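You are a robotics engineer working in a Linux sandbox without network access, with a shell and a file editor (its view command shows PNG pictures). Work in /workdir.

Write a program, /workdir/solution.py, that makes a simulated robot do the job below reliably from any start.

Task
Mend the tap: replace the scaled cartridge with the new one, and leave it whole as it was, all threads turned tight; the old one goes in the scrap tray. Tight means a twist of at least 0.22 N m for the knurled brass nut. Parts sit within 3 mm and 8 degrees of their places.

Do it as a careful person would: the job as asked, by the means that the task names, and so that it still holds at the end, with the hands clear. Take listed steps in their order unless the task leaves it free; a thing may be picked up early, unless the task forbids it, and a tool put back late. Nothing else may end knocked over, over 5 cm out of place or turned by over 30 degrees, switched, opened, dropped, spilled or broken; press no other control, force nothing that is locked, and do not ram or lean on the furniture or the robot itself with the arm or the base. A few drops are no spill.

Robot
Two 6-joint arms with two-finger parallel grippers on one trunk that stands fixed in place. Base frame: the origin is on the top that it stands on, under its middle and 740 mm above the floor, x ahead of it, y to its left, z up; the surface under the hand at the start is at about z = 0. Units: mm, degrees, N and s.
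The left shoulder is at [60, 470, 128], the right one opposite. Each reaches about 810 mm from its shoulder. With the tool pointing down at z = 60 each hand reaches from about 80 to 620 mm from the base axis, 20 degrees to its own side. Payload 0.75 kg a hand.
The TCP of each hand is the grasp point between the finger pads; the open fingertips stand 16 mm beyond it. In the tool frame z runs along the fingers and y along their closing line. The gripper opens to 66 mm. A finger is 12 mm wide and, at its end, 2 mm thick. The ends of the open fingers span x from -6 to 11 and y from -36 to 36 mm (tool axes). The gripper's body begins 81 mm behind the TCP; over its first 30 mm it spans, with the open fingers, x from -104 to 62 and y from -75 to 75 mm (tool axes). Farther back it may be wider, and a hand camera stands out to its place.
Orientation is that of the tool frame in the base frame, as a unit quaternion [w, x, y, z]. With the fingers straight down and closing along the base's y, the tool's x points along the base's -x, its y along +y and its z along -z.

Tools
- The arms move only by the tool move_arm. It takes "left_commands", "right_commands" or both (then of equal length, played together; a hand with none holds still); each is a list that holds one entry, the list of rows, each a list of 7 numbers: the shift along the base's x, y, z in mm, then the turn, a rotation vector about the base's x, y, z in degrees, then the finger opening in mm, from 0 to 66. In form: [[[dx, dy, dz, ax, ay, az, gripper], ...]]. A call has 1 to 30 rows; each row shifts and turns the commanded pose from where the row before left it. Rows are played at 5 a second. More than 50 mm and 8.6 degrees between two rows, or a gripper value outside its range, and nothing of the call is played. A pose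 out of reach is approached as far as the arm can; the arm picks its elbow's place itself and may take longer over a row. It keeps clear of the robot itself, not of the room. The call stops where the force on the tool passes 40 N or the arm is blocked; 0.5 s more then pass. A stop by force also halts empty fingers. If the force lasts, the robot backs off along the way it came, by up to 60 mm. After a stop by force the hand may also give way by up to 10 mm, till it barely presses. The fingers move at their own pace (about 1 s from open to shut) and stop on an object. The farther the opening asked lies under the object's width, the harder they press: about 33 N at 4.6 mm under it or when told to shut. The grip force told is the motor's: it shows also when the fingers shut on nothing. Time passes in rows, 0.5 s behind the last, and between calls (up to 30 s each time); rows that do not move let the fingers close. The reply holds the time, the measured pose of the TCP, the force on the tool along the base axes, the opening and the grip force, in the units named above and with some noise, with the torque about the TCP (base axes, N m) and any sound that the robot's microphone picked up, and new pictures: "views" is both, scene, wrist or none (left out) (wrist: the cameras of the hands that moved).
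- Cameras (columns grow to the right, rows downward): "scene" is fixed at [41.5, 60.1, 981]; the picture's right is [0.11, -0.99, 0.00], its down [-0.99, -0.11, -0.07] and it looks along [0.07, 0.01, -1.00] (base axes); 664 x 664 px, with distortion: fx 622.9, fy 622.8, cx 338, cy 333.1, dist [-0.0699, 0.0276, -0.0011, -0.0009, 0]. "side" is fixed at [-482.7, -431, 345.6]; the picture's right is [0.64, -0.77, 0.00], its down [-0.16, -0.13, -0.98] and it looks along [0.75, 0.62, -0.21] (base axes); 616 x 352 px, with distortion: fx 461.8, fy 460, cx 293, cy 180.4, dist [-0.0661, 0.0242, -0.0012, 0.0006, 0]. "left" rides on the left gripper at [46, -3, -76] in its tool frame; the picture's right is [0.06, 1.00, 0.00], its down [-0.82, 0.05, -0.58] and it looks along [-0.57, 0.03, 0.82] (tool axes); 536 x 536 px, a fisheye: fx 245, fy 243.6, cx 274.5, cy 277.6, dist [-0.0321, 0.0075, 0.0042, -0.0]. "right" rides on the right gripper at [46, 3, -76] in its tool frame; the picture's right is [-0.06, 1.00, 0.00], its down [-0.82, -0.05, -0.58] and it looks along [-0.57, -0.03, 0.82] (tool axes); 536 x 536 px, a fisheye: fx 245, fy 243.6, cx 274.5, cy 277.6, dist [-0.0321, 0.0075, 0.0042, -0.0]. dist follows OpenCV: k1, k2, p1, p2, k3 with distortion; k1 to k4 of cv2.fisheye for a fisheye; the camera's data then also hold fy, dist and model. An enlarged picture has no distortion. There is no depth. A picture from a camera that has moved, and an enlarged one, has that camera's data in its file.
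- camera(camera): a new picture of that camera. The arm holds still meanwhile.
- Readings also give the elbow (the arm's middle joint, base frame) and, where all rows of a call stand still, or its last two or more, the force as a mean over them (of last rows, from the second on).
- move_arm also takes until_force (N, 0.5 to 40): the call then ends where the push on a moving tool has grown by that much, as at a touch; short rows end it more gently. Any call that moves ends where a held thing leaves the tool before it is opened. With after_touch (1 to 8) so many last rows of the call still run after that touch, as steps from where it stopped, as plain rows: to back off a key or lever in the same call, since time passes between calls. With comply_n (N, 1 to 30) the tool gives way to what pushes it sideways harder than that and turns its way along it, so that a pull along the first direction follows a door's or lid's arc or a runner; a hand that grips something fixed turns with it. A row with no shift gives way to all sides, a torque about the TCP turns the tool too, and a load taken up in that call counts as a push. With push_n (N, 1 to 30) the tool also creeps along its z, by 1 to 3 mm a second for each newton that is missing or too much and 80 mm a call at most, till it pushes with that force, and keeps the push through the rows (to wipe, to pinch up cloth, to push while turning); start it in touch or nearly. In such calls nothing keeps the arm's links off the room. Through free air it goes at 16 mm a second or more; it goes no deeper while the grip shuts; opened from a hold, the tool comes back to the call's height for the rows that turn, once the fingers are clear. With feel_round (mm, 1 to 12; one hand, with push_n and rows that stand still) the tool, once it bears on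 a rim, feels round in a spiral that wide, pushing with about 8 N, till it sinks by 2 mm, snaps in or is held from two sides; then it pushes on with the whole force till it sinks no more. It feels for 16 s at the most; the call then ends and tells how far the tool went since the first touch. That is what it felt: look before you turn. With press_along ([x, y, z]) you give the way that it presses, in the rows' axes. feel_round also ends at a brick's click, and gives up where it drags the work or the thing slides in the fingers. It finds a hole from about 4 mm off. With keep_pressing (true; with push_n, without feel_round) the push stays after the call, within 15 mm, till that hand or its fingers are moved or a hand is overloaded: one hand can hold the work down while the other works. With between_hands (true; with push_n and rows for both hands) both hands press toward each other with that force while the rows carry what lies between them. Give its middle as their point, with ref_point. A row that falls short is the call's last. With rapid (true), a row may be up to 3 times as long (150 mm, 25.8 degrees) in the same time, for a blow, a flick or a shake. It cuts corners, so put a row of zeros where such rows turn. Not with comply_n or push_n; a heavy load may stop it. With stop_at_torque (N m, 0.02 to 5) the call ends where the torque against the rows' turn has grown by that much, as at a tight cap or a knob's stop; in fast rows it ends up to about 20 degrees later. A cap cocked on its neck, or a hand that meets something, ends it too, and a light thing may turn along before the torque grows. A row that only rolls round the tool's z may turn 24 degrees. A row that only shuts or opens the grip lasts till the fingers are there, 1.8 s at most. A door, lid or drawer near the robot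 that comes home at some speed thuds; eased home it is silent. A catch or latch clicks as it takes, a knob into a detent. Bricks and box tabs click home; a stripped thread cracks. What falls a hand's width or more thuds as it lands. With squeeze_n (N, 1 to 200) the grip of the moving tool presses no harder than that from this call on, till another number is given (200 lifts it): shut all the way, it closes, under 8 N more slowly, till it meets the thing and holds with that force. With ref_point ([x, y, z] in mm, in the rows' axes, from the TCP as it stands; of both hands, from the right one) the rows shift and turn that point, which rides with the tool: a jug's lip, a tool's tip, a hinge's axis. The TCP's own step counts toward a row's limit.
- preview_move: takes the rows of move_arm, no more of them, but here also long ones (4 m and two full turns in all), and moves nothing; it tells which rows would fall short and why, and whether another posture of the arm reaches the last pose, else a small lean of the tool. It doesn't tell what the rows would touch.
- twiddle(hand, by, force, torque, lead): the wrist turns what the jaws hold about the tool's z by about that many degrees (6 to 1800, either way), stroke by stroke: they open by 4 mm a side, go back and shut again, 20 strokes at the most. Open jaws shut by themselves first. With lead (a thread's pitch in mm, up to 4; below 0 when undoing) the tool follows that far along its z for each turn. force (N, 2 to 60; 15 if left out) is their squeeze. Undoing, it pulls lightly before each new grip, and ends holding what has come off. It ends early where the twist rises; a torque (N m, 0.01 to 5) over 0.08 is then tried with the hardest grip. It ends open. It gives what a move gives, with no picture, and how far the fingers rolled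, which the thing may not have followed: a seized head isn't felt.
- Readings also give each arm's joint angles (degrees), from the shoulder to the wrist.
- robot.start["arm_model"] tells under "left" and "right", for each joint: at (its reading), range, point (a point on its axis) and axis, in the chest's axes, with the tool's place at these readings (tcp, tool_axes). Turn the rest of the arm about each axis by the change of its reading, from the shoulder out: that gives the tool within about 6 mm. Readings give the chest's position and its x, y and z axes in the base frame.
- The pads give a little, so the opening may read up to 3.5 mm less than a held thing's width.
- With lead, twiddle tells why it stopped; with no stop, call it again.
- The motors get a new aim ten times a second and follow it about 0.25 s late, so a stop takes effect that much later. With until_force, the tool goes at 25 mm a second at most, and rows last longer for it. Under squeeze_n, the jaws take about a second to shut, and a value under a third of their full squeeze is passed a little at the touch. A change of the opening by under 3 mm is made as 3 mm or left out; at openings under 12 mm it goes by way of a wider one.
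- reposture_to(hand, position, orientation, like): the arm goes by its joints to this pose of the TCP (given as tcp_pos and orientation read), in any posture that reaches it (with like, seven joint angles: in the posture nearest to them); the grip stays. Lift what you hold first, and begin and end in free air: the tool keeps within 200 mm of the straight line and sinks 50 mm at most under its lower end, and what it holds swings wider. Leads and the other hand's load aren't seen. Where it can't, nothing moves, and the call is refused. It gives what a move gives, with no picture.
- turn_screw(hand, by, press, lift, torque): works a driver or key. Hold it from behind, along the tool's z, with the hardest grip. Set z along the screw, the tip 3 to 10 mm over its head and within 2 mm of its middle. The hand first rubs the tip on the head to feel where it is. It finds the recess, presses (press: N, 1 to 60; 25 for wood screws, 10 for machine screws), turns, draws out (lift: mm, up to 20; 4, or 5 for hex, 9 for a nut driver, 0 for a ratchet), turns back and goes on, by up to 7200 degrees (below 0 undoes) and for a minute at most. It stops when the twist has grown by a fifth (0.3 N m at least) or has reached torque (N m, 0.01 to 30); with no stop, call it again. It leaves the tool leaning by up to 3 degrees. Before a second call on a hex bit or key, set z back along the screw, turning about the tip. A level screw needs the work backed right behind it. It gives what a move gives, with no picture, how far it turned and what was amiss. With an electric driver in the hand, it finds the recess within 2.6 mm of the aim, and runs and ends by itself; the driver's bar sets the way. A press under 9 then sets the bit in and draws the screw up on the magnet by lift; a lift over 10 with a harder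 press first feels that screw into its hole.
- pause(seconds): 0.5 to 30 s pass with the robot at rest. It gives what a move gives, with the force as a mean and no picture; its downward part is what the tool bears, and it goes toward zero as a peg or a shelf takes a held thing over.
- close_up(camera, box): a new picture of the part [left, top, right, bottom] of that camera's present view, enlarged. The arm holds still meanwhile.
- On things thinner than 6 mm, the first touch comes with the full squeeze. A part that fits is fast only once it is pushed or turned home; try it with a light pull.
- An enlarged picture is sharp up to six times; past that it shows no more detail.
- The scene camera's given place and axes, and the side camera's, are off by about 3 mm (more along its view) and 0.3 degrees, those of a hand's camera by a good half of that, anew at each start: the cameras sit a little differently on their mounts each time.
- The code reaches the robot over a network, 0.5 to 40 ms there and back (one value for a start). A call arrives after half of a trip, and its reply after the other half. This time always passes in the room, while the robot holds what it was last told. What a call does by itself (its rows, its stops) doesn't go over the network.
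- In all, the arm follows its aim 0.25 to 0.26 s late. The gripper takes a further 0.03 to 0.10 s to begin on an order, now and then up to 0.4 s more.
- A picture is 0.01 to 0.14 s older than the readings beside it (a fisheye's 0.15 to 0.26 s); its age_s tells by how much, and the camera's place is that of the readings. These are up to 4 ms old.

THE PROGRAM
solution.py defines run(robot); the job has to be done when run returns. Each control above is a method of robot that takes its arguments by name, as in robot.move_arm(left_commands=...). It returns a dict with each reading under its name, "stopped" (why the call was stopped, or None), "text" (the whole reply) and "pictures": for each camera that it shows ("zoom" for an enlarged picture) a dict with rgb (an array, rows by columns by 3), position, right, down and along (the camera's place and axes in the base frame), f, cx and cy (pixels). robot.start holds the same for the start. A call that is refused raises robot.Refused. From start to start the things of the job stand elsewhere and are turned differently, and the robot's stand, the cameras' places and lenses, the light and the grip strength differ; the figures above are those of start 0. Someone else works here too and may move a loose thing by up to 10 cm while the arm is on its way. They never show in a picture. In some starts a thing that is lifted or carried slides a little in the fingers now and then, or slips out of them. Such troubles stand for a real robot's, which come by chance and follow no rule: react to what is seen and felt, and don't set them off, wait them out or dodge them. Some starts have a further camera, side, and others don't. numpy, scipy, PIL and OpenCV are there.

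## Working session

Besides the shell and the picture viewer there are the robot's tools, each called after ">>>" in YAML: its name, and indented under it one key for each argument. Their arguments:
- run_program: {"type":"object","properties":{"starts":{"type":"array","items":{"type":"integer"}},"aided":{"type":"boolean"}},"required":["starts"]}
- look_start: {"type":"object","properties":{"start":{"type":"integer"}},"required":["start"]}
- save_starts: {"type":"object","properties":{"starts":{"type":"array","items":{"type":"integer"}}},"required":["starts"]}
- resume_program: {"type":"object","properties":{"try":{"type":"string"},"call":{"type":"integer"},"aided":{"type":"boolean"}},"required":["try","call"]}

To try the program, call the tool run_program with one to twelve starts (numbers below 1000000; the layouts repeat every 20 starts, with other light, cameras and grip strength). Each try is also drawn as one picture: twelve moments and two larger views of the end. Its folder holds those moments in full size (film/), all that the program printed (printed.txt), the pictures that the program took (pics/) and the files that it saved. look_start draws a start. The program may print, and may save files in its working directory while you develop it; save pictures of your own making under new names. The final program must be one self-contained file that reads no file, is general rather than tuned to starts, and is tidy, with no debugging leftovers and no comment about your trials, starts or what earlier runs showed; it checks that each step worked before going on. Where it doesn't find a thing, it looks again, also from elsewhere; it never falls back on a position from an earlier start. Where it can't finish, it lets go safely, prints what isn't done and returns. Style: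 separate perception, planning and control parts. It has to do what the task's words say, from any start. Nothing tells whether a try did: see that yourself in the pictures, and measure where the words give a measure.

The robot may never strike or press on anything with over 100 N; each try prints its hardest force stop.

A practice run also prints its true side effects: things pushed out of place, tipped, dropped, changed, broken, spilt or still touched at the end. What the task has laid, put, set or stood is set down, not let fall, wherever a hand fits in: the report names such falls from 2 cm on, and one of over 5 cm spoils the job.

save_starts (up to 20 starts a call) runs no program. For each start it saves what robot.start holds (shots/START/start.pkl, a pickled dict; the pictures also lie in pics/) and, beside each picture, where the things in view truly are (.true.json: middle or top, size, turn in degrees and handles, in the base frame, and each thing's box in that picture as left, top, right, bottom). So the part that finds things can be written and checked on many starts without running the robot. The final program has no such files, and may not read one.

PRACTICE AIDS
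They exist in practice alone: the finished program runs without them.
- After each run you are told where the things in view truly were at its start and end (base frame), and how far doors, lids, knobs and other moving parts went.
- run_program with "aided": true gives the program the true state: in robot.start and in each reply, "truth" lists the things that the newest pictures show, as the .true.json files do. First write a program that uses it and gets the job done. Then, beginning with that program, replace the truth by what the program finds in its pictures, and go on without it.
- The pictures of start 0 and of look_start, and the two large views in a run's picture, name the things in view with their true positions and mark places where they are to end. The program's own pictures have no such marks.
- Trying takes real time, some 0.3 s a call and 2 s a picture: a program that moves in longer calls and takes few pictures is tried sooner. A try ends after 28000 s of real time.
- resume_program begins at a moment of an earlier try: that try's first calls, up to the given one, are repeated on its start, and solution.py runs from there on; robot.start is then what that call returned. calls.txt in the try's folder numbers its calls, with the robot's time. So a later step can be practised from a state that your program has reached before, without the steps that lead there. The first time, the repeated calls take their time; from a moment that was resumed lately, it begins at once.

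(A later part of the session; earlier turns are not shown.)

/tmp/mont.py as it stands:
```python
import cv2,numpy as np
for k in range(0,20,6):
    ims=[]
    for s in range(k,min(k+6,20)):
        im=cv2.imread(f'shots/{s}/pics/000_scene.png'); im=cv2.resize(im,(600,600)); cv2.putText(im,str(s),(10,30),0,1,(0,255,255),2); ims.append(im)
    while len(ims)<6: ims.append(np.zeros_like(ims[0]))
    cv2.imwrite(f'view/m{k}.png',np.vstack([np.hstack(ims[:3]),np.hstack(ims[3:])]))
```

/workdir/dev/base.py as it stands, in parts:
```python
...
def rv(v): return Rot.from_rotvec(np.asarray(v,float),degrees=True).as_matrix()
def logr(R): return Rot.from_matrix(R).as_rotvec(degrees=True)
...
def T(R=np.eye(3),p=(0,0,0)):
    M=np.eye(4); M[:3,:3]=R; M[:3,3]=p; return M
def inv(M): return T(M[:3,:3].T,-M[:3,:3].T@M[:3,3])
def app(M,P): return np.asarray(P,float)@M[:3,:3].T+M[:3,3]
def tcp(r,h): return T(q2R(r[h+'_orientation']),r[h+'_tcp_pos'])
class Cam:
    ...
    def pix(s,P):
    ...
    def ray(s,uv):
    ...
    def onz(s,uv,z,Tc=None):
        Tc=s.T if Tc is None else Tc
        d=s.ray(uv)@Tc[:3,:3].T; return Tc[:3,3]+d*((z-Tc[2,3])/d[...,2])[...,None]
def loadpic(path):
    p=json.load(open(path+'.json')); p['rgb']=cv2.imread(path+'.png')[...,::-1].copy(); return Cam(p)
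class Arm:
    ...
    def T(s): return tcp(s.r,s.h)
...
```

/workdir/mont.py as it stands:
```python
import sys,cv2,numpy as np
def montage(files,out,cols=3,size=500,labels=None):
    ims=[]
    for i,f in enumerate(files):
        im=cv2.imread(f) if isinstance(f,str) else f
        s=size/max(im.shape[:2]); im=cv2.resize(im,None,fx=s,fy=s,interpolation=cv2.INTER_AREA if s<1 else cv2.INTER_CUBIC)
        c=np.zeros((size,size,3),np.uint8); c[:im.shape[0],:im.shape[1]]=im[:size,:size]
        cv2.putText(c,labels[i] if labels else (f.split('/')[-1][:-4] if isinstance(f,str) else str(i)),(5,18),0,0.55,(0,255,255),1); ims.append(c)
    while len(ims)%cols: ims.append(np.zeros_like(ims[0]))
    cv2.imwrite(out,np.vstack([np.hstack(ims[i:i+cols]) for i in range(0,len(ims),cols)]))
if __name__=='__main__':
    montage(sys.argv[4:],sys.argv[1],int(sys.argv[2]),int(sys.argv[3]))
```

```bash
cd /workdir; head -52 runs/004_start4/printed.txt; P=runs/004_start4/pics; ls $P | head -30 | tr '\n' ' '; python3 mont.py view/a.png 3 536 $P/004_left.png $P/005_zoom.png $P/007_left.png $P/037_left.png $P/038_zoom.png $P/046_left.png
```

```text
(0, 0, 220, 0) t 4.8 p [221.5, 54.1, 217.5] w [ 0.11 -0.11  0.  ] F [-0.9, 7.2, -3.2] M [-0.05, 0.03, -0.07] o 66.1 0.1 stop None
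   cmd [221.  50. 220.] [0. 0. 0.] [68.9, 17.5, 0.0, 68.5, -0.1, 94.1, 68.9]
(0, 0, 180, 0) t 6.2 p [221.5, 52.7, 180.1] w [-0.23 -0.23  0.11] F [1.1, -1.6, 2.0] M [0.08, 0.03, -0.09] o 66.1 0.1 stop None
   cmd [221.  50. 180.] [0. 0. 0.] [68.9, 17.5, 0.0, 75.6, -0.1, 86.7, 69.0]
(30, 0, 180, 0) t 7.3 p [250.6, 53.9, 178.3] w [ 0.23 -0.11  0.34] F [-3.5, 5.7, -2.1] M [-0.03, -0.02, 0.04] o 66.1 0.0 stop None
   cmd [251.  50. 180.] [0. 0. 0.] [65.4, 20.0, 0.0, 72.2, -0.1, 87.9, 65.7]
(0, 0, 180, 0) t 8.5 p [222.9, 49.9, 171.9] w [ 0.69  0.   -0.23] F [2.3, -6.2, 1.1] M [0.08, 0.03, -0.04] o 66.1 0.1 stop None
   cmd [221.  50. 180.] [0. 0. 0.] [68.9, 18.9, 0.0, 75.1, -0.2, 86.6, 68.7]
(-30, 0, 180, 0) t 9.7 p [192.3, 50.2, 172.1] w [ 0.69 -0.11 -0.11] F [2.4, -6.7, 1.2] M [0.04, 0.08, -0.06] o 66.1 0.1 stop None
   cmd [191.  50. 180.] [0. 0. 0.] [72.6, 16.8, 0.0, 78.2, -0.2, 85.7, 72.5]
(0, 0, 180, 0) t 10.9 p [219.2, 53.0, 177.5] w [ 0.23 -0.23  0.23] F [-2.0, 6.2, -2.2] M [-0.05, -0.01, 0.06] o 66.1 0.1 stop None
   cmd [221.  50. 180.] [0. 0. 0.] [69.2, 17.6, 0.0, 76.0, -0.2, 86.5, 69.4]
(0, 30, 180, 0) t 12.0 p [219.5, 79.8, 174.4] w [0.57 0.   0.11] F [3.1, -6.4, 2.4] M [0.03, -0.01, 0.01] o 66.1 0.1 stop None
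   cmd [221.  80. 180.] [0. 0. 0.] [67.9, 13.0, 0.0, 83.3, -0.2, 84.3, 67.9]
(0, 0, 180, 0) t 13.2 p [221.4, 54.6, 178.5] w [ 0.23 -0.23  0.  ] F [-1.9, 5.3, -2.6] M [-0.07, -0.03, -0.06] o 66.1 0.2 stop None
   cmd [221.  50. 180.] [0. 0. 0.] [68.9, 17.4, 0.0, 76.1, -0.2, 86.6, 68.9]
(0, -30, 180, 0) t 14.4 p [219.2, 24.2, 177.7] w [ 0.23 -0.23  0.  ] F [-2.1, 7.1, -1.4] M [-0.04, -0.01, -0.04] o 66.1 0.1 stop None
   cmd [221.  20. 180.] [0. 0. 0.] [70.5, 23.4, 0.0, 67.0, -0.2, 89.8, 70.4]
(0, 0, 180, 0) t 15.6 p [217.8, 49.7, 174.1] w [0.69 0.   0.  ] F [1.9, -7.7, 0.8] M [0.07, 0.02, 0.07] o 66.1 0.0 stop None
   cmd [221.  50. 180.] [0. 0. 0.] [69.5, 18.5, 0.0, 75.2, -0.2, 86.9, 69.5]
(0, 0, 180, 45) t 17.7 p [220.0, 51.2, 177.0] w [ 0.82 -1.06 44.66] F [-0.9, -0.9, -0.1] M [0.0, -0.01, -0.07] o 66.1 0.1 stop None
   cmd [221.  50. 180.] [ 0.  0. 45.] [69.5, 18.5, 0.0, 74.7, -1.0, 87.6, 114.2]
(0, 0, 180, 90) t 19.9 p [219.4, 52.8, 178.7] w [ 1.27 -1.91 89.67] F [-1.1, 2.7, -0.6] M [0.08, -0.03, -0.07] o 66.1 0.0 stop None
   cmd [221.  50. 180.] [ 0.  0. 90.] [69.5, 18.8, 0.0, 73.9, -1.0, 89.0, 159.2]
(0, 0, 180, 0) t 23.3 p [218.6, 48.6, 173.7] w [ 0.46 -0.23  0.23] F [3.6, -6.2, 2.0] M [0.04, 0.06, 0.05] o 66.1 0.0 stop None
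   cmd [221.  50. 180.] [0. 0. 0.] [69.5, 18.7, 0.0, 75.1, -0.3, 86.7, 69.7]
(0, 0, 180, -45) t 25.4 p [218.5, 50.5, 173.9] w [  0.24   1.18 -44.92] F [-0.6, -0.7, -0.4] M [0.0, 0.01, 0.04] o 66.1 0.2 stop None
   cmd [221.  50. 180.] [  0.   0. -45.] [69.0, 18.7, 0.0, 75.1, 0.6, 87.2, 24.1]
(0, 0, 180, -90) t 27.6 p [217.7, 52.0, 177.1] w [ -0.51   1.91 -89.83] F [-2.0, 4.8, -2.3] M [0.0, -0.05, 0.02] o 66.1 0.0 stop None
   cmd [221.  50. 180.] [  0.   0. -90.] [68.8, 18.7, 0.0, 74.5, 1.2, 88.4, -21.2]
(0, 0, 180, -135) t 29.8 p [219.7, 52.6, 178.9] w [  -1.32    2.48 -134.91] F [-1.0, 5.3, -0.6] M [0.01, 0.0, 0.03] o 66.1 0.0 stop None
   cmd [221.  50. 180.] [  -0.   -0. -135.] [68.6, 19.0, 0.0, 73.6, 1.0, 89.4, -66.3]
(0, 0, 180, -90) t 32.0 p [220.3, 49.8, 176.9] w [ -0.76   1.53 -90.32] F [3.0, -4.4, 0.9] M [0.1, -0.01, -0.07] o 66.1 0.0 stop None
   cmd [221.  50. 180.] [  0.   0. -90.] [68.6, 19.0, 0.0, 74.1, 1.2, 88.1, -21.8]
(0, 0, 180, 0) t 35.4 p [222.7, 51.7, 173.7] w [1.03 0.11 0.23] F [0.6, 0.8, -1.3] M [-0.07, 0.0, -0.07] o 66.1 0.1 stop None
   cmd [221.  50. 180.] [0. 0. 0.] [68.9, 18.8, 0.0, 75.0, -0.3, 87.2, 69.1]
zero t 36.1 p [222.6, 51.6, 173.9] w [1.03 0.11 0.23] F [0.5, 0.5, -2.0] M [-0.07, 0.05, -0.02] o 66.1 0.1 stop None
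zero t 36.9 p [222.6, 51.5, 174.0] w [1.03 0.   0.23] F [1.0, 0.0, -1.1] M [-0.06, 0.01, -0.09] o 66.1 0.0 stop None
zero t 37.6 p [222.6, 51.5, 174.1] w [0.92 0.   0.23] F [0.5, -0.2, -0.9] M [-0.06, 0.06, -0.07] o 66.1 0.2 stop None
x+.5 t 38.5 p [222.6, 51.2, 174.3] w [0.92 0.   0.23] F [1.3, -0.6, -0.7] M [-0.06, -0.02, -0.07] o 66.1 0.0 stop None
x+.5 t 39.4 p [222.6, 51.2, 174.4] w [0.92 0.   0.23] F [1.3, -1.5, -1.0] M [-0.01, 0.04, -0.02] o 66.1 0.0 stop None
x+.5 t 40.4 p [222.5, 51.1, 174.6] w [0.92 0.   0.23] F [-0.1, -0.1, -0.5] M [0.04, 0.03, -0.02] o 66.1 0.0 stop None
x+.5 t 41.3 p [222.5, 51.1, 174.7] w [0.92 0.   0.23] F [0.6, -0.3, -1.2] M [0.06, 0.08, -0.01] o 66.1 0.0 stop None
x+.5 t 42.2 p [222.5, 51.0, 174.8] w [0.92 0.   0.23] F [-1.2, 1.5, -1.3] M [-0.01, 0.04, 0.0] o 66.1 0.0 stop None
x+.5 t 43.1 p [222.3, 50.9, 175.0] w [0.8  0.   0.23] F [-0.9, 0.4, -0.7] M [0.0, 0.02, 0.02] o 66.1 0.1 stop None
x+.5 t 44.0 p [222.3, 50.9, 175.1] w [0.8  0.   0.23] F [0.2, -0.4, -1.7] M [-0.01, 0.01, 0.03] o 66.1 0.1 stop None
x+.5 t 45.0 p [222.4, 50.8, 175.2] w [0.8  0.   0.23] F [-0.8, 0.3, -0.8] M [-0.04, 0.01, 0.05] o 66.1 0.0 stop None
y+.5 t 45.9 p [222.4, 50.8, 175.3] w [0.8  0.   0.23] F [-0.1, -0.7, -0.9] M [-0.01, 0.01, 0.06] o 66.1 0.0 stop None
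y+.5 t 46.8 p [222.5, 50.9, 175.4] w [ 0.8  -0.11  0.23] F [0.4, -0.5, -0.2] M [0.0, 0.04, 0.01] o 66.1 0.0 stop None
y+.5 t 47.7 p [222.7, 50.5, 175.4] w [ 0.69 -0.11  0.23] F [1.3, -5.0, 1.4] M [0.06, 0.04, 0.04] o 66.1 0.1 stop None
y+.5 t 48.6 p [222.7, 50.6, 175.4] w [ 0.57 -0.11  0.23] F [1.4, -6.2, -0.6] M [-0.03, 0.02, 0.05] o 66.1 0.0 stop None
y+.5 t 49.6 p [222.7, 50.7, 175.4] w [ 0.69 -0.11  0.23] F [1.4, -4.7, 0.4] M [-0.03, 0.01, 0.03] o 66.1 0.0 stop None
000_left.json 000_left.png 000_right.json 000_right.png 000_scene.json 000_scene.png 000_side.json 000_side.png 004_left.json 004_left.png 005_zoom.json 005_zoom.png 008_left.json 008_left.png 009_zoom.json 009_zoom.png 011_left.json 011_left.png 012_zoom.json 012_zoom.png 014_left.json 014_left.png 015_zoom.json 015_zoom.png 017_left.json 017_left.png 018_zoom.json 018_zoom.png 020_left.json 020_left.png [ WARN:0@0.036] global loadsave.cpp:275 findDecoder imread_('runs/004_start4/pics/007_left.png'): can't open/read file: check file path/integrity
Traceback (most recent call last):
  File "/workdir/mont.py", line 12, in <module>
    montage(sys.argv[4:],sys.argv[1],int(sys.argv[2]),int(sys.argv[3]))
    ~~~~~~~^^^^^^^^^^^^^^^^^^^^^^^^^^^^^^^^^^^^^^^^^^^^^^^^^^^^^^^^^^^^
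  File "/workdir/mont.py", line 6, in montage
    s=size/max(im.shape[:2]); im=cv2.resize(im,None,fx=s,fy=s,interpolation=cv2.INTER_AREA if s<1 else cv2.INTER_CUBIC)
               ^^^^^^^^
AttributeError: 'NoneType' object has no attribute 'shape'
```

View /workdir/view/a.png

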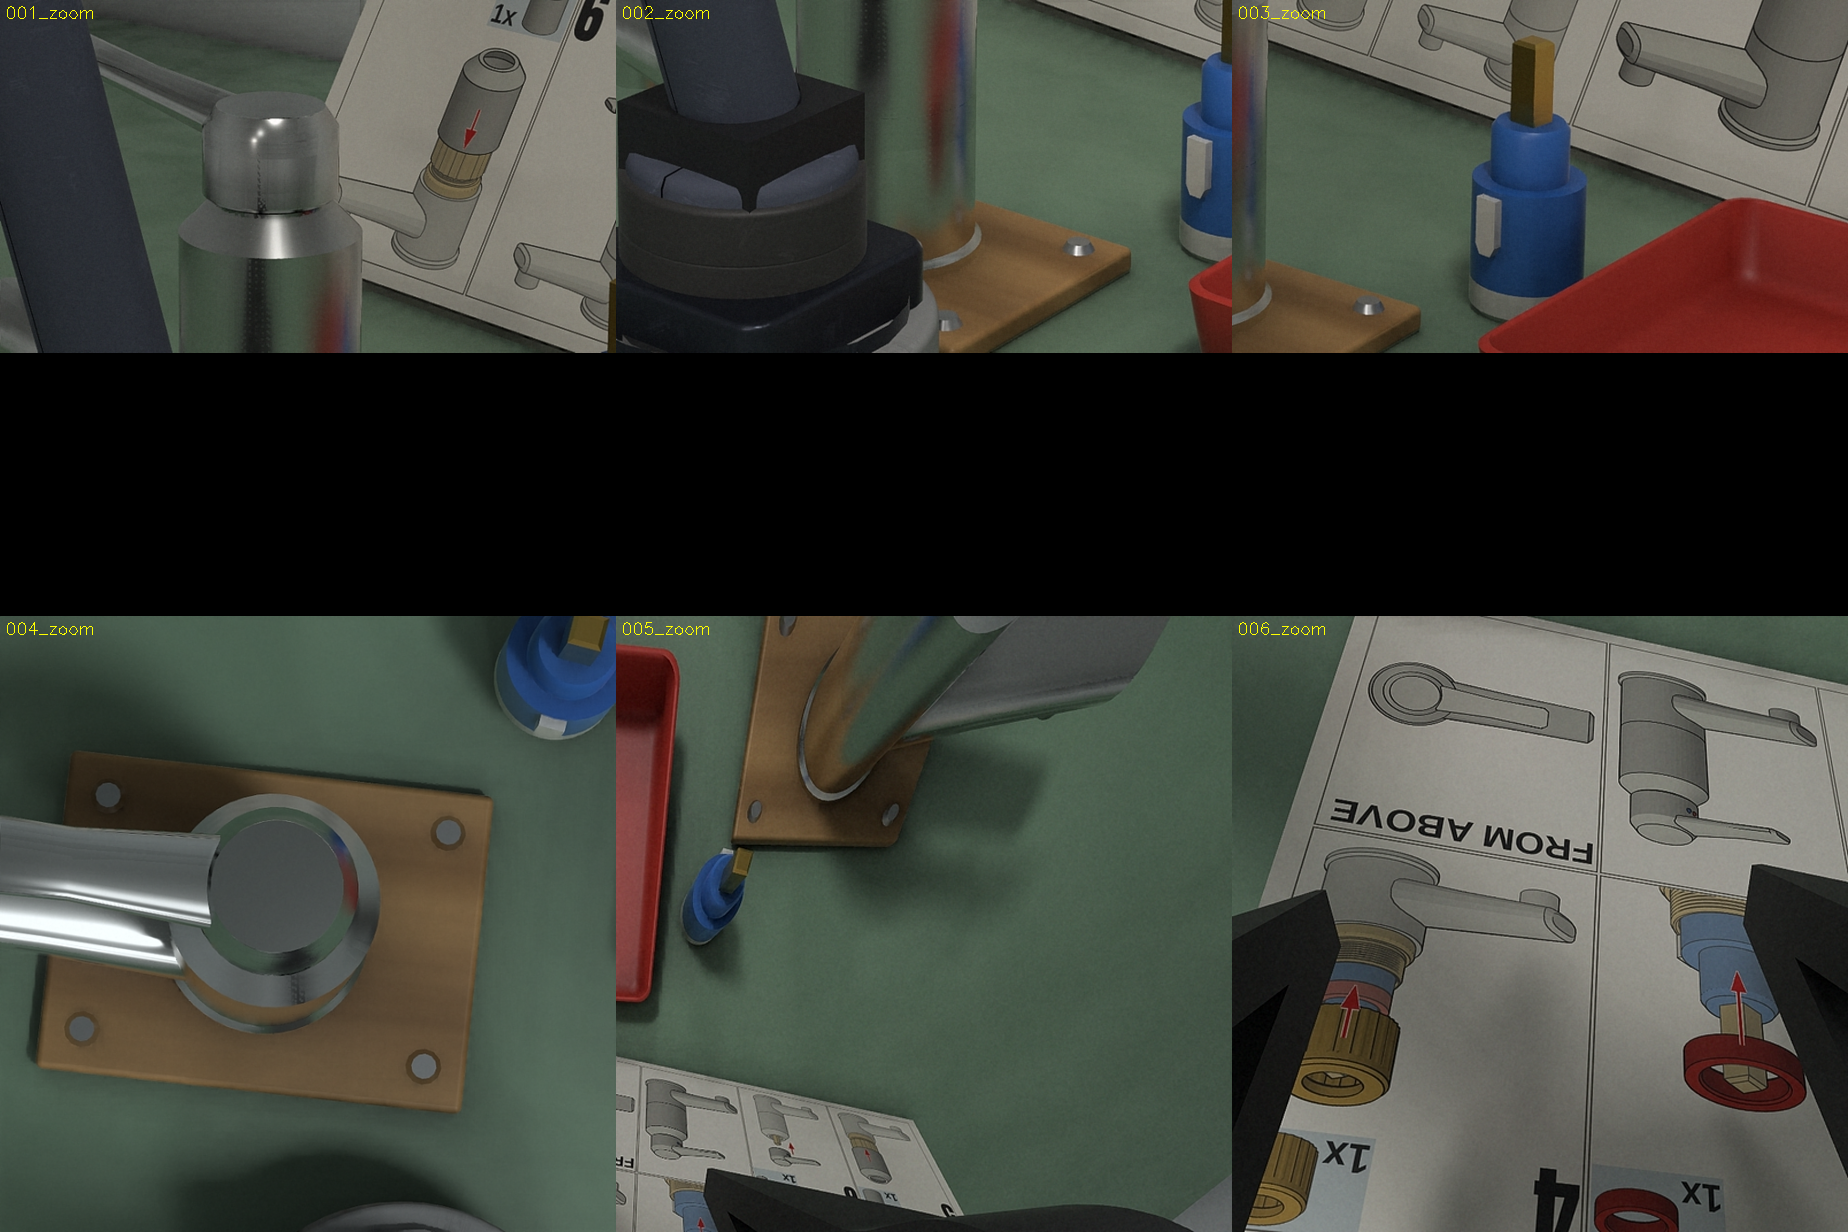

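```bash
cd /workdir; P=runs/004_start4/pics; python3 mont.py view/a.png 3 536 $P/004_left.png $P/008_left.png $P/009_zoom.png $P/038_left.png $P/039_zoom.png $P/047_left.png
```

```text
[ WARN:0@0.034] global loadsave.cpp:275 findDecoder imread_('runs/004_start4/pics/038_left.png'): can't open/read file: check file path/integrity
Traceback (most recent call last):
  File "/workdir/mont.py", line 12, in <module>
    montage(sys.argv[4:],sys.argv[1],int(sys.argv[2]),int(sys.argv[3]))
    ~~~~~~~^^^^^^^^^^^^^^^^^^^^^^^^^^^^^^^^^^^^^^^^^^^^^^^^^^^^^^^^^^^^
  File "/workdir/mont.py", line 6, in montage
    s=size/max(im.shape[:2]); im=cv2.resize(im,None,fx=s,fy=s,interpolation=cv2.INTER_AREA if s<1 else cv2.INTER_CUBIC)
               ^^^^^^^^
AttributeError: 'NoneType' object has no attribute 'shape'
```

View /workdir/view/a.png

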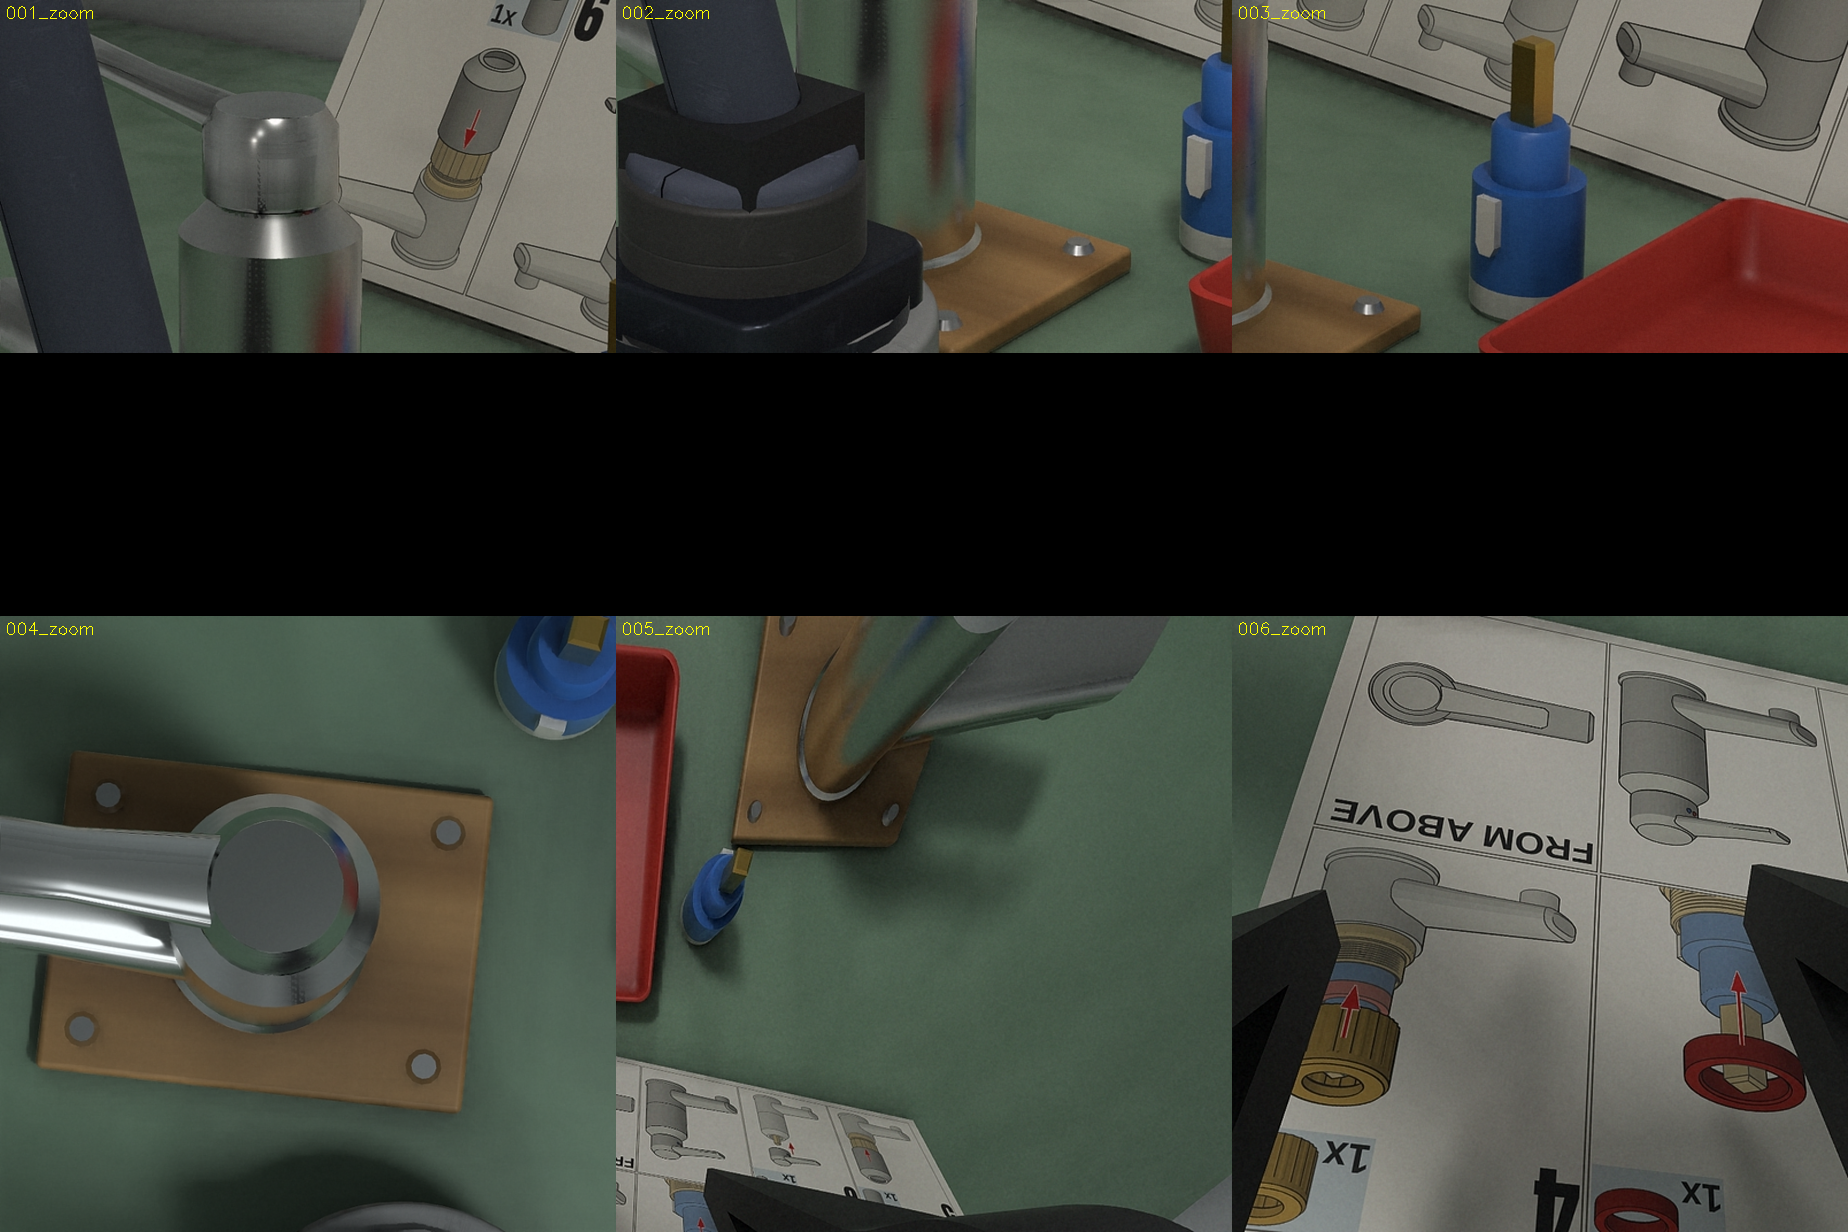

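```bash
cd /workdir; rm view/a.png; python3 -c "
import pickle,mont
D=pickle.load(open('runs/004_start4/data.pkl','rb'))['data']
ims=[D[i][k]['rgb'][...,::-1].copy() for i,k in [(0,'fish'),(1,'fish'),(1,'zoom'),(11,'fish'),(11,'zoom'),(14,'fish')]]
mont.montage(ims,'view/b.png',3,536)"
```

```text
(no output)
```

View /workdir/view/b.png

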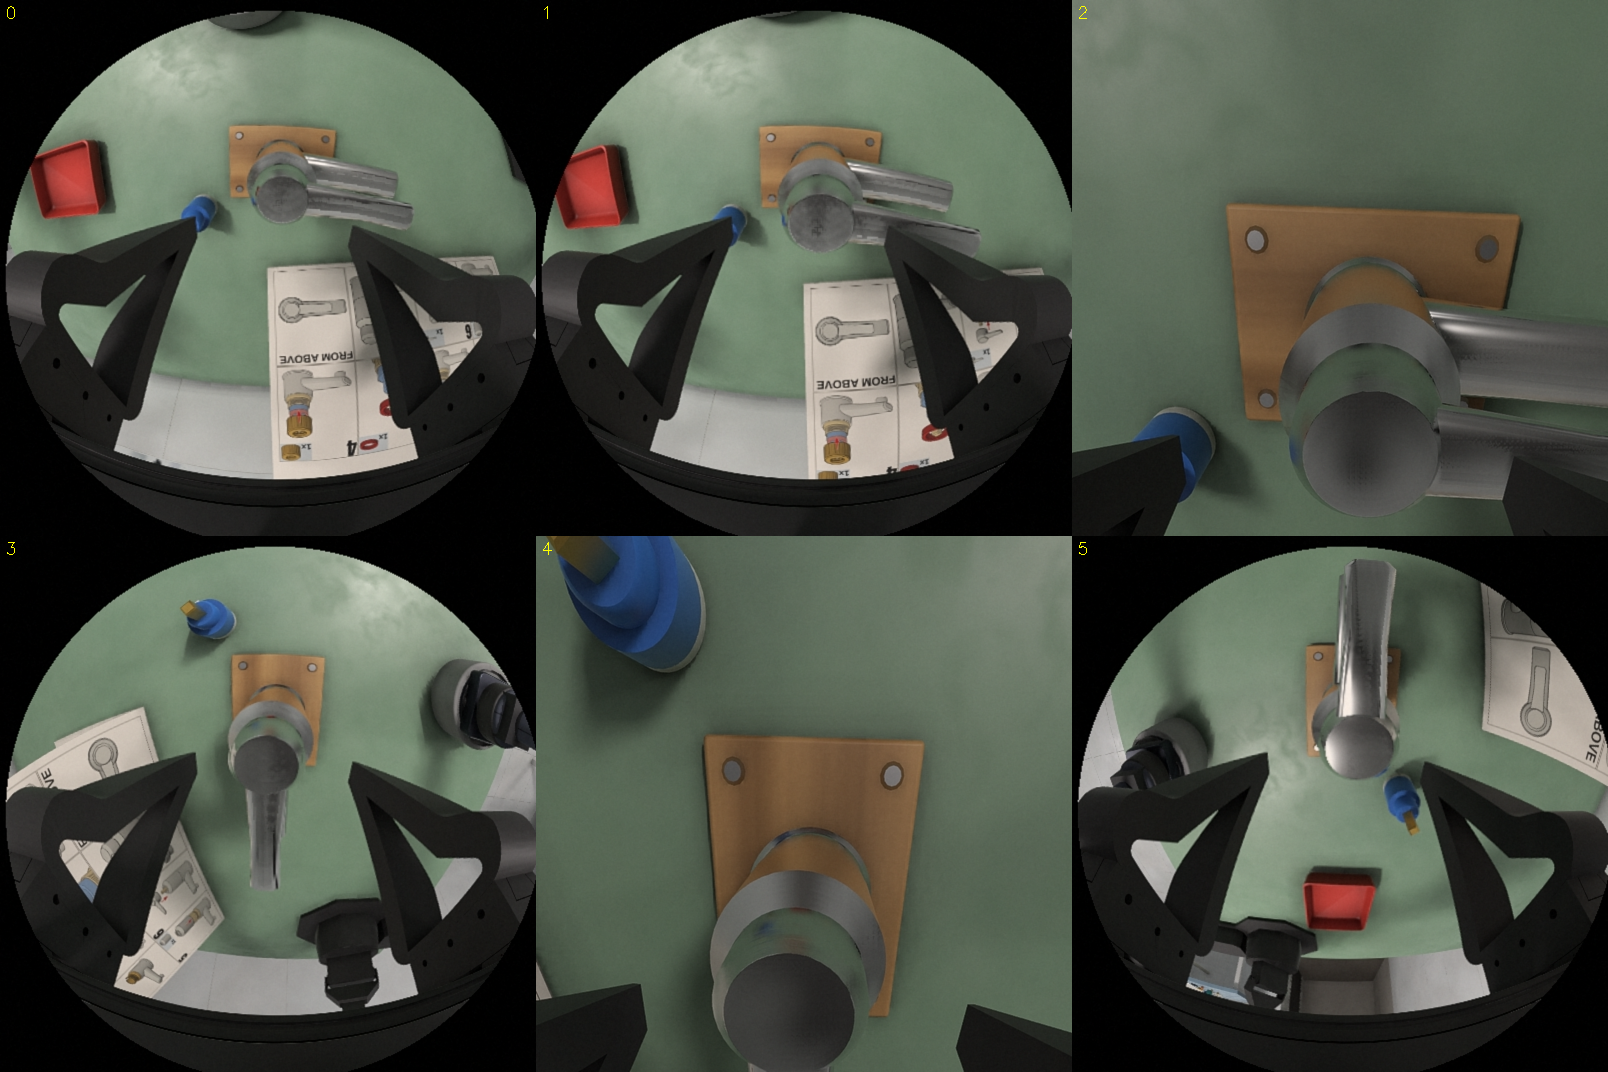

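```bash
cd /workdir/dev; python3 -c "
from base import *
np.set_printoptions(precision=2,suppress=True)
c=loadpic('../runs/003_start0/pics/004_zoom'); k=664/616
print(c.f)
print(c.onz(np.array([(77,136),(492,182),(461,495),(37,450)])*k,8)-[121,50,0])
print(c.onz(np.array([(108,179),(448,216),(424,450),(82,412)])*k,10)-[121,50,0])
c=loadpic('../runs/003_start0/pics/003_zoom')
# heights on the cartridge
def zr(c,uv,ax):
    d=c.ray(np.array(uv,float))@c.T[:3,:3].T; o=c.T[:3,3]
    t=((np.array(ax)-o[:2])@d[:,:2].T)/(d[:,:2]**2).sum(1); P=o+d*t[:,None]; n=np.stack([d[:,1],-d[:,0]],1); n/=np.linalg.norm(n,axis=1)[:,None]
    return np.c_[((P[:,:2]-ax)*n).sum(1),P[:,2]]
print(zr(c,[(237,297),(237,272),(240,175),(354,175),(260,172),(339,172),(261,128),(338,128),(280,120),(321,120),(280,44),(322,44),(352,275)],[201,-24]))
c=loadpic('../runs/003_start0/pics/001_zoom')
print(zr(c,[(179,228),(362,226),(203,198),(339,196),(202,122),(339,120),(216,103),(326,102)],[121,50]))
"

```

```text
[3752.6 3752.6]
[[ 41.72  62.23   8.  ]
 [ 41.9  -55.21   8.  ]
 [-46.5  -55.96   8.  ]
 [-47.33  63.15   8.  ]]
[[ 30.38  52.08  10.  ]
 [ 30.73 -43.84  10.  ]
 [-35.26 -44.23  10.  ]
 [-35.44  51.79  10.  ]]
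[[-18.07   0.53]
 [-18.28   8.81]
 [-18.17  40.66]
 [ 16.4   42.68]
 [-12.1   41.91]
 [ 11.85  43.32]
 [-12.18  56.17]
 [ 11.08  57.47]
 [ -6.5   59.02]
 [  5.88  59.71]
 [ -7.19  83.34]
 [  5.42  83.97]
 [ 16.91  10.1 ]]
[[-28.02 105.62]
 [ 25.6  106.48]
 [-20.97 114.67]
 [ 18.8  115.46]
 [-21.22 137.66]
 [ 18.61 138.42]
 [-17.14 143.33]
 [ 14.79 143.76]]
```

```bash
cd /workdir/dev; cat > bfit.py <<'E'
from base import *
from scipy.ndimage import map_coordinates, gaussian_filter
BX,BY,BZ=44.6,59.6,7.6
SX,SY,SZ,SR=33,48,11,3
def board_edges(eye,g=None):
    bx,by,bz,sx,sy,sz,sr=g if g is not None else (BX,BY,BZ,SX,SY,SZ,SR)
    P=[];Tn=[];O=[];K=[]
    for ax,h,l in((0,bx,by),(1,by,bx)):
        for s in(-1,1):
            t=np.linspace(-0.93,0.93,40)*l; p=np.zeros((40,3)); p[:,ax]=s*h; p[:,1-ax]=t; p[:,2]=0.4 if eye[ax]*s>h else bz
            tn=np.zeros((40,3)); tn[:,1-ax]=1; o=np.zeros((40,3)); o[:,ax]=s
            P.append(p);Tn.append(tn);O.append(o);K.append(np.zeros(40))
    a=np.linspace(0,2*np.pi,12,endpoint=False); u=np.c_[np.cos(a),np.sin(a),0*a]
    for i in(-1,1):
        for j in(-1,1):
            P.append(u*sr+[i*sx,j*sy,sz]); Tn.append(np.c_[-u[:,1],u[:,0],0*a]); O.append(-u); K.append(np.ones(12))
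    return [np.concatenate(x) for x in(P,Tn,O,K)]
def hidden(P,eye,top=145):
    t=np.linspace(0.01,1,120)[:,None,None]; Q=P+(eye-P)*t
    x,y,z=Q[...,0],Q[...,1],Q[...,2]; r=np.hypot(x,y)
    h=(r<np.where(z<116,30,23))&(z<top)
    h|=(abs(x)<17)&(y>0)&(y<125)&(z>25+0.15*y)&(z<52+0.25*y)
    if top>140: h|=(abs(x)<14)&(y>0)&(y<88)&(z>128)&(z<157)
    return h.any(0)
def chroma(c):
    if not hasattr(c,'ch'):
        f=gaussian_filter(c.rgb.astype(float),(0.7,0.7,0))+4
        c.ch=(f[...,0]-f[...,2]*0.5-f[...,1]*0.5)/f.sum(-1); c.lum=f.sum(-1)/3
    return c.ch
def expm(x): return T(rv(x[3:]),x[:3])
def measure(c,M,reach,g=None,top=145):
    eye=inv(M)[:3,3]; P,Tn,O,K=board_edges(eye,g); ok=~hidden(P,eye,top)
    uv=c.pix(app(M,P)); t=c.pix(app(M,P+0.1*Tn))-uv; t/=np.linalg.norm(t,axis=1)[:,None]; n=np.c_[-t[:,1],t[:,0]]
    n*=np.sign(((c.pix(app(M,P+0.1*O))-uv)*n).sum(1))[:,None]
    H,W=c.rgb.shape[:2]; ok&=(uv[:,0]>3)&(uv[:,1]>3)&(uv[:,0]<W-4)&(uv[:,1]<H-4)&(app(M,P)[:,2]>10)
    s=np.arange(-reach-1,reach+1.1,0.5); G=uv[:,None,None]+s[None,:,None,None]*n[:,None,None]+np.array([-1,0,1])[None,None,:,None]*t[:,None,None]
    pr=map_coordinates(chroma(c),[G[...,1],G[...,0]],order=1,mode='nearest').mean(-1)
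    d=pr[:,:-2]-pr[:,2:]; i=d[:,1:-1].argmax(1)+1; ar=np.arange(len(P))
    a,b,e=d[ar,i-1],d[ar,i],d[ar,i+1]; off=s[1:-1][i]+0.5*np.clip(0.5*(a-e)/(a-2*b+e-1e-9),-.5,.5)
    nv=ok.sum(); ok&=b>0.012
    if reach>5: ok&=K==0
    return np.nonzero(ok)[0],P[ok],n[ok],(uv+n*off[:,None])[ok],nv
def coarse(c,M,rad,top=145):
    eye=inv(M)[:3,3]; P,Tn,O,K=board_edges(eye); ok=~hidden(P,eye,top)&(K==0); P=P[ok];O=O[ok]
    ch=np.clip(gaussian_filter(chroma(c),1.5),0,0.12); best=(-1e9,None)
    A=app(M,P-4*O);B=app(M,P+4*O)
    for w in np.arange(-6,6.1,3):
      R0=rv(M[:3,2]*w); piv=M[:3,3]
      a0=(A-piv)@R0.T+piv;b0=(B-piv)@R0.T+piv
      for u in np.arange(-rad,rad+.1,0.75):
        for v in np.arange(-rad,rad+.1,0.75):
            z=piv/np.linalg.norm(piv); e1=np.cross(z,[0,1,0]);e1/=np.linalg.norm(e1);e2=np.cross(z,e1)
            R=rv(e1*u+e2*v); a=c.pix(a0@R.T); b=c.pix(b0@R.T)
            sc=(map_coordinates(ch,[a[:,1],a[:,0]],order=0)-map_coordinates(ch,[b[:,1],b[:,0]],order=0)).mean()
            if sc>best[0]: best=(sc,T(R)@T(R0,piv-R0@piv)@M)
    return best[1]
def fit(cams,M,reaches=(8,5,3,2,2),g=None,top=145,sig=(15,15,15,5,5,5)):
    M0=M.copy(); 
    for reach in reaches:
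        ms=[(c,)+measure(c,M,reach*(1 if c.model else 2),g,top) for c in cams]
        def res(M): return np.concatenate([((c.pix(app(M,P))-q)*n).sum(1)*(1 if c.model else 0.7) for c,_,P,n,q,_ in ms])
        for it in range(5):
            r=res(M); J=np.stack([(res(M@expm(np.eye(6)[k]*1e-3))-r)/1e-3 for k in range(6)],1)
            sc=max(0.25,reach/8); w=1/(1+(r/sc)**2)/0.5**2
            D=inv(M0)@M; e=np.r_[D[:3,3],logr(D[:3,:3])]; Pi=np.diag(1/np.array(sig,float)**2)
            H=J.T@(J*w[:,None])+Pi; M=M@expm(-np.linalg.solve(H,J.T@(w*r)+Pi@e))
    r=res(M); return M,np.linalg.inv(H),np.median(abs(r)),(abs(r)<0.7).sum()/sum(m[5] for m in ms),ms
def draw(c,M,top=145,S=1):
    im=cv2.resize(c.rgb[...,::-1],None,fx=S,fy=S); eye=inv(M)[:3,3]; P,Tn,O,K=board_edges(eye); ok=~hidden(P,eye,top)
    for u in c.pix(app(M,P[ok])): cv2.circle(im,tuple(np.round((u+.5)*S-.5).astype(int)),1,(255,0,255),-1)
    return im
E
cat > t1.py <<'E'
from bfit import *
import sys; sys.path.insert(0,'..'); import mont
np.set_printoptions(precision=2,suppress=True,linewidth=150)
D=pickle.load(open(sys.argv[1],'rb')); tap=T(p=[*D['tap'][:2],0]); ims=[]
for d in D['data']:
    f,z=Cam(d['fish']),Cam(d['zoom']); M=inv(f.T)@tap
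    M=coarse(f,M,7); M,C,med,inl,_=fit([f],M); out=[]
    for cams in([f],[z]):
        M2,C,med,inl,_=fit(cams,M,(3,2,2)); Tc=tap@inv(M2); Tt=tcp(d['r'],'left'); Tt_true=Tc@inv(f.T)@Tt
        out.append(f"{Tt_true[:3,3]-Tt[:3,3]} {logr(Tc[:3,:3]@f.T[:3,:3].T)} {med:.2f} {inl:.2f}")
    print(d['tag'],' | '.join(out),np.sqrt(np.diag(C))[3:]); ims.append(draw(z,M2))
mont.montage([ims[1],ims[11],ims[15]],'../view/b.png',3,536)
E
python3 t1.py ../runs/004_start4/data.pkl
```

```text
(0, 0, 220, 0) [ -1.73 -11.57  -2.78] [ 0.24 -2.37 -1.45] 0.10 0.93 | [ 0.45 -1.92 -3.14] [-2.5  -1.62 -1.56] 0.09 0.89 [0.95 0.54 0.07]
(0, 0, 180, 0) [-2.45 -8.96 -2.1 ] [-0.26 -2.64 -1.65] 0.10 0.91 | [ 0.24 -0.84 -2.34] [-2.98 -1.55 -1.72] 0.08 0.89 [1.1  0.44 0.06]
(30, 0, 180, 0) [ 2.02 -5.03 -2.81] [-1.3  -1.29 -1.66] 0.12 0.90 | [ 0.97 -4.3  -2.59] [-1.68 -1.47 -1.66] 0.09 0.87 [0.64 0.5  0.07]
(0, 0, 180, 0) [ -2.72 -10.97  -2.21] [ 0.49 -2.76 -1.67] 0.13 0.87 | [ 0.12 -3.28 -2.09] [-2.21 -1.58 -1.73] 0.09 0.89 [0.72 0.42 0.06]
(-30, 0, 180, 0) [-0.64 -4.21 -1.54] [-1.86 -1.71 -1.72] 0.11 0.93 | [-2.91 -5.59 -2.07] [-1.6  -2.25 -1.76] 0.13 0.83 [0.77 0.54 0.12]
(0, 0, 180, 0) [-3.36 -4.97 -1.79] [-1.33 -2.98 -1.66] 0.17 0.93 | [ 0.81 -2.14 -2.28] [-2.45 -1.38 -1.73] 0.09 0.88 [0.94 0.46 0.07]
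(0, 30, 180, 0) [-3.2   8.48 -7.44] [-6.04 -3.14 -1.84] 0.11 0.94 | [-0.98  4.78 -6.01] [-4.89 -2.11 -1.86] 0.09 0.83 [1.25 0.79 0.08]
(0, 0, 180, 0) [-1.99 -8.34 -2.11] [-0.36 -2.48 -1.67] 0.15 0.92 | [ 0.2  -0.35 -2.44] [-3.06 -1.57 -1.71] 0.08 0.89 [1.08 0.42 0.06]
(0, -30, 180, 0) [ -4.55 -11.58  -3.73] [ 0.71 -3.22 -1.67] 0.09 0.93 | [ 0.25 -4.91 -1.87] [-1.67 -1.41 -1.67] 0.10 0.86 [0.48 0.5  0.06]
(0, 0, 180, 0) [-0.99 -6.21 -2.05] [-1.07 -2.12 -1.74] 0.11 0.91 | [ 0.52 -1.75 -2.11] [-2.7  -1.39 -1.76] 0.08 0.89 [0.91 0.45 0.07]
(0, 0, 180, 45) [-2.59 -8.19 -2.57] [ 0.29 -2.1  -1.76] 0.10 0.90 | [ 0.1  -4.39 -1.97] [-1.28 -1.17 -1.76] 0.07 0.86 [0.56 0.61 0.05]
(0, 0, 180, 90) [-0.01 -5.57 -3.11] [-0.73 -0.46 -1.65] 0.09 0.93 | [ 0.86 -4.07 -3.42] [-1.45 -0.28 -1.74] 0.07 0.86 [0.76 1.65 0.09]
(0, 0, 180, 0) [-2.15 -9.32 -2.18] [-0.11 -2.52 -1.71] 0.14 0.88 | [ 0.7  -2.81 -2.08] [-2.4  -1.35 -1.74] 0.10 0.89 [0.72 0.44 0.06]
(0, 0, 180, -45) [-4.3  11.66 -7.16] [-7.87 -3.38 -1.41] 0.07 0.93 | [-4.19  8.64 -5.18] [-6.72 -3.04 -1.52] 0.06 0.86 [0.72 1.29 0.06]
(0, 0, 180, -90) [-0.82 -3.73 -2.4 ] [-3.09 -1.6  -1.25] 0.12 0.95 | [ 1.72 -7.58 -3.4 ] [-1.78 -0.51 -1.55] 0.08 0.82 [1.34 2.67 0.24]
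(0, 0, 180, -135) [ -2.12 -10.66  -1.5 ] [-0.92 -0.92 -1.47] 0.18 0.85 | [-3.   -5.3  -2.14] [-2.39 -1.29 -1.7 ] 0.08 0.82 [1.13 1.5  0.09]
(0, 0, 180, -90) [-1.65 -0.76 -2.18] [-4.07 -1.84 -1.  ] 0.10 0.93 | [ 9.73 -3.4  -6.75] [-3.16  2.42 -1.18] 0.09 0.85 [1.59 2.55 0.38]
(0, 0, 180, 0) [-1.25 -8.14 -2.21] [-0.43 -2.24 -1.71] 0.12 0.89 | [-0.02 -3.82 -2.15] [-2.01 -1.6  -1.73] 0.09 0.89 [0.79 0.44 0.06]
```

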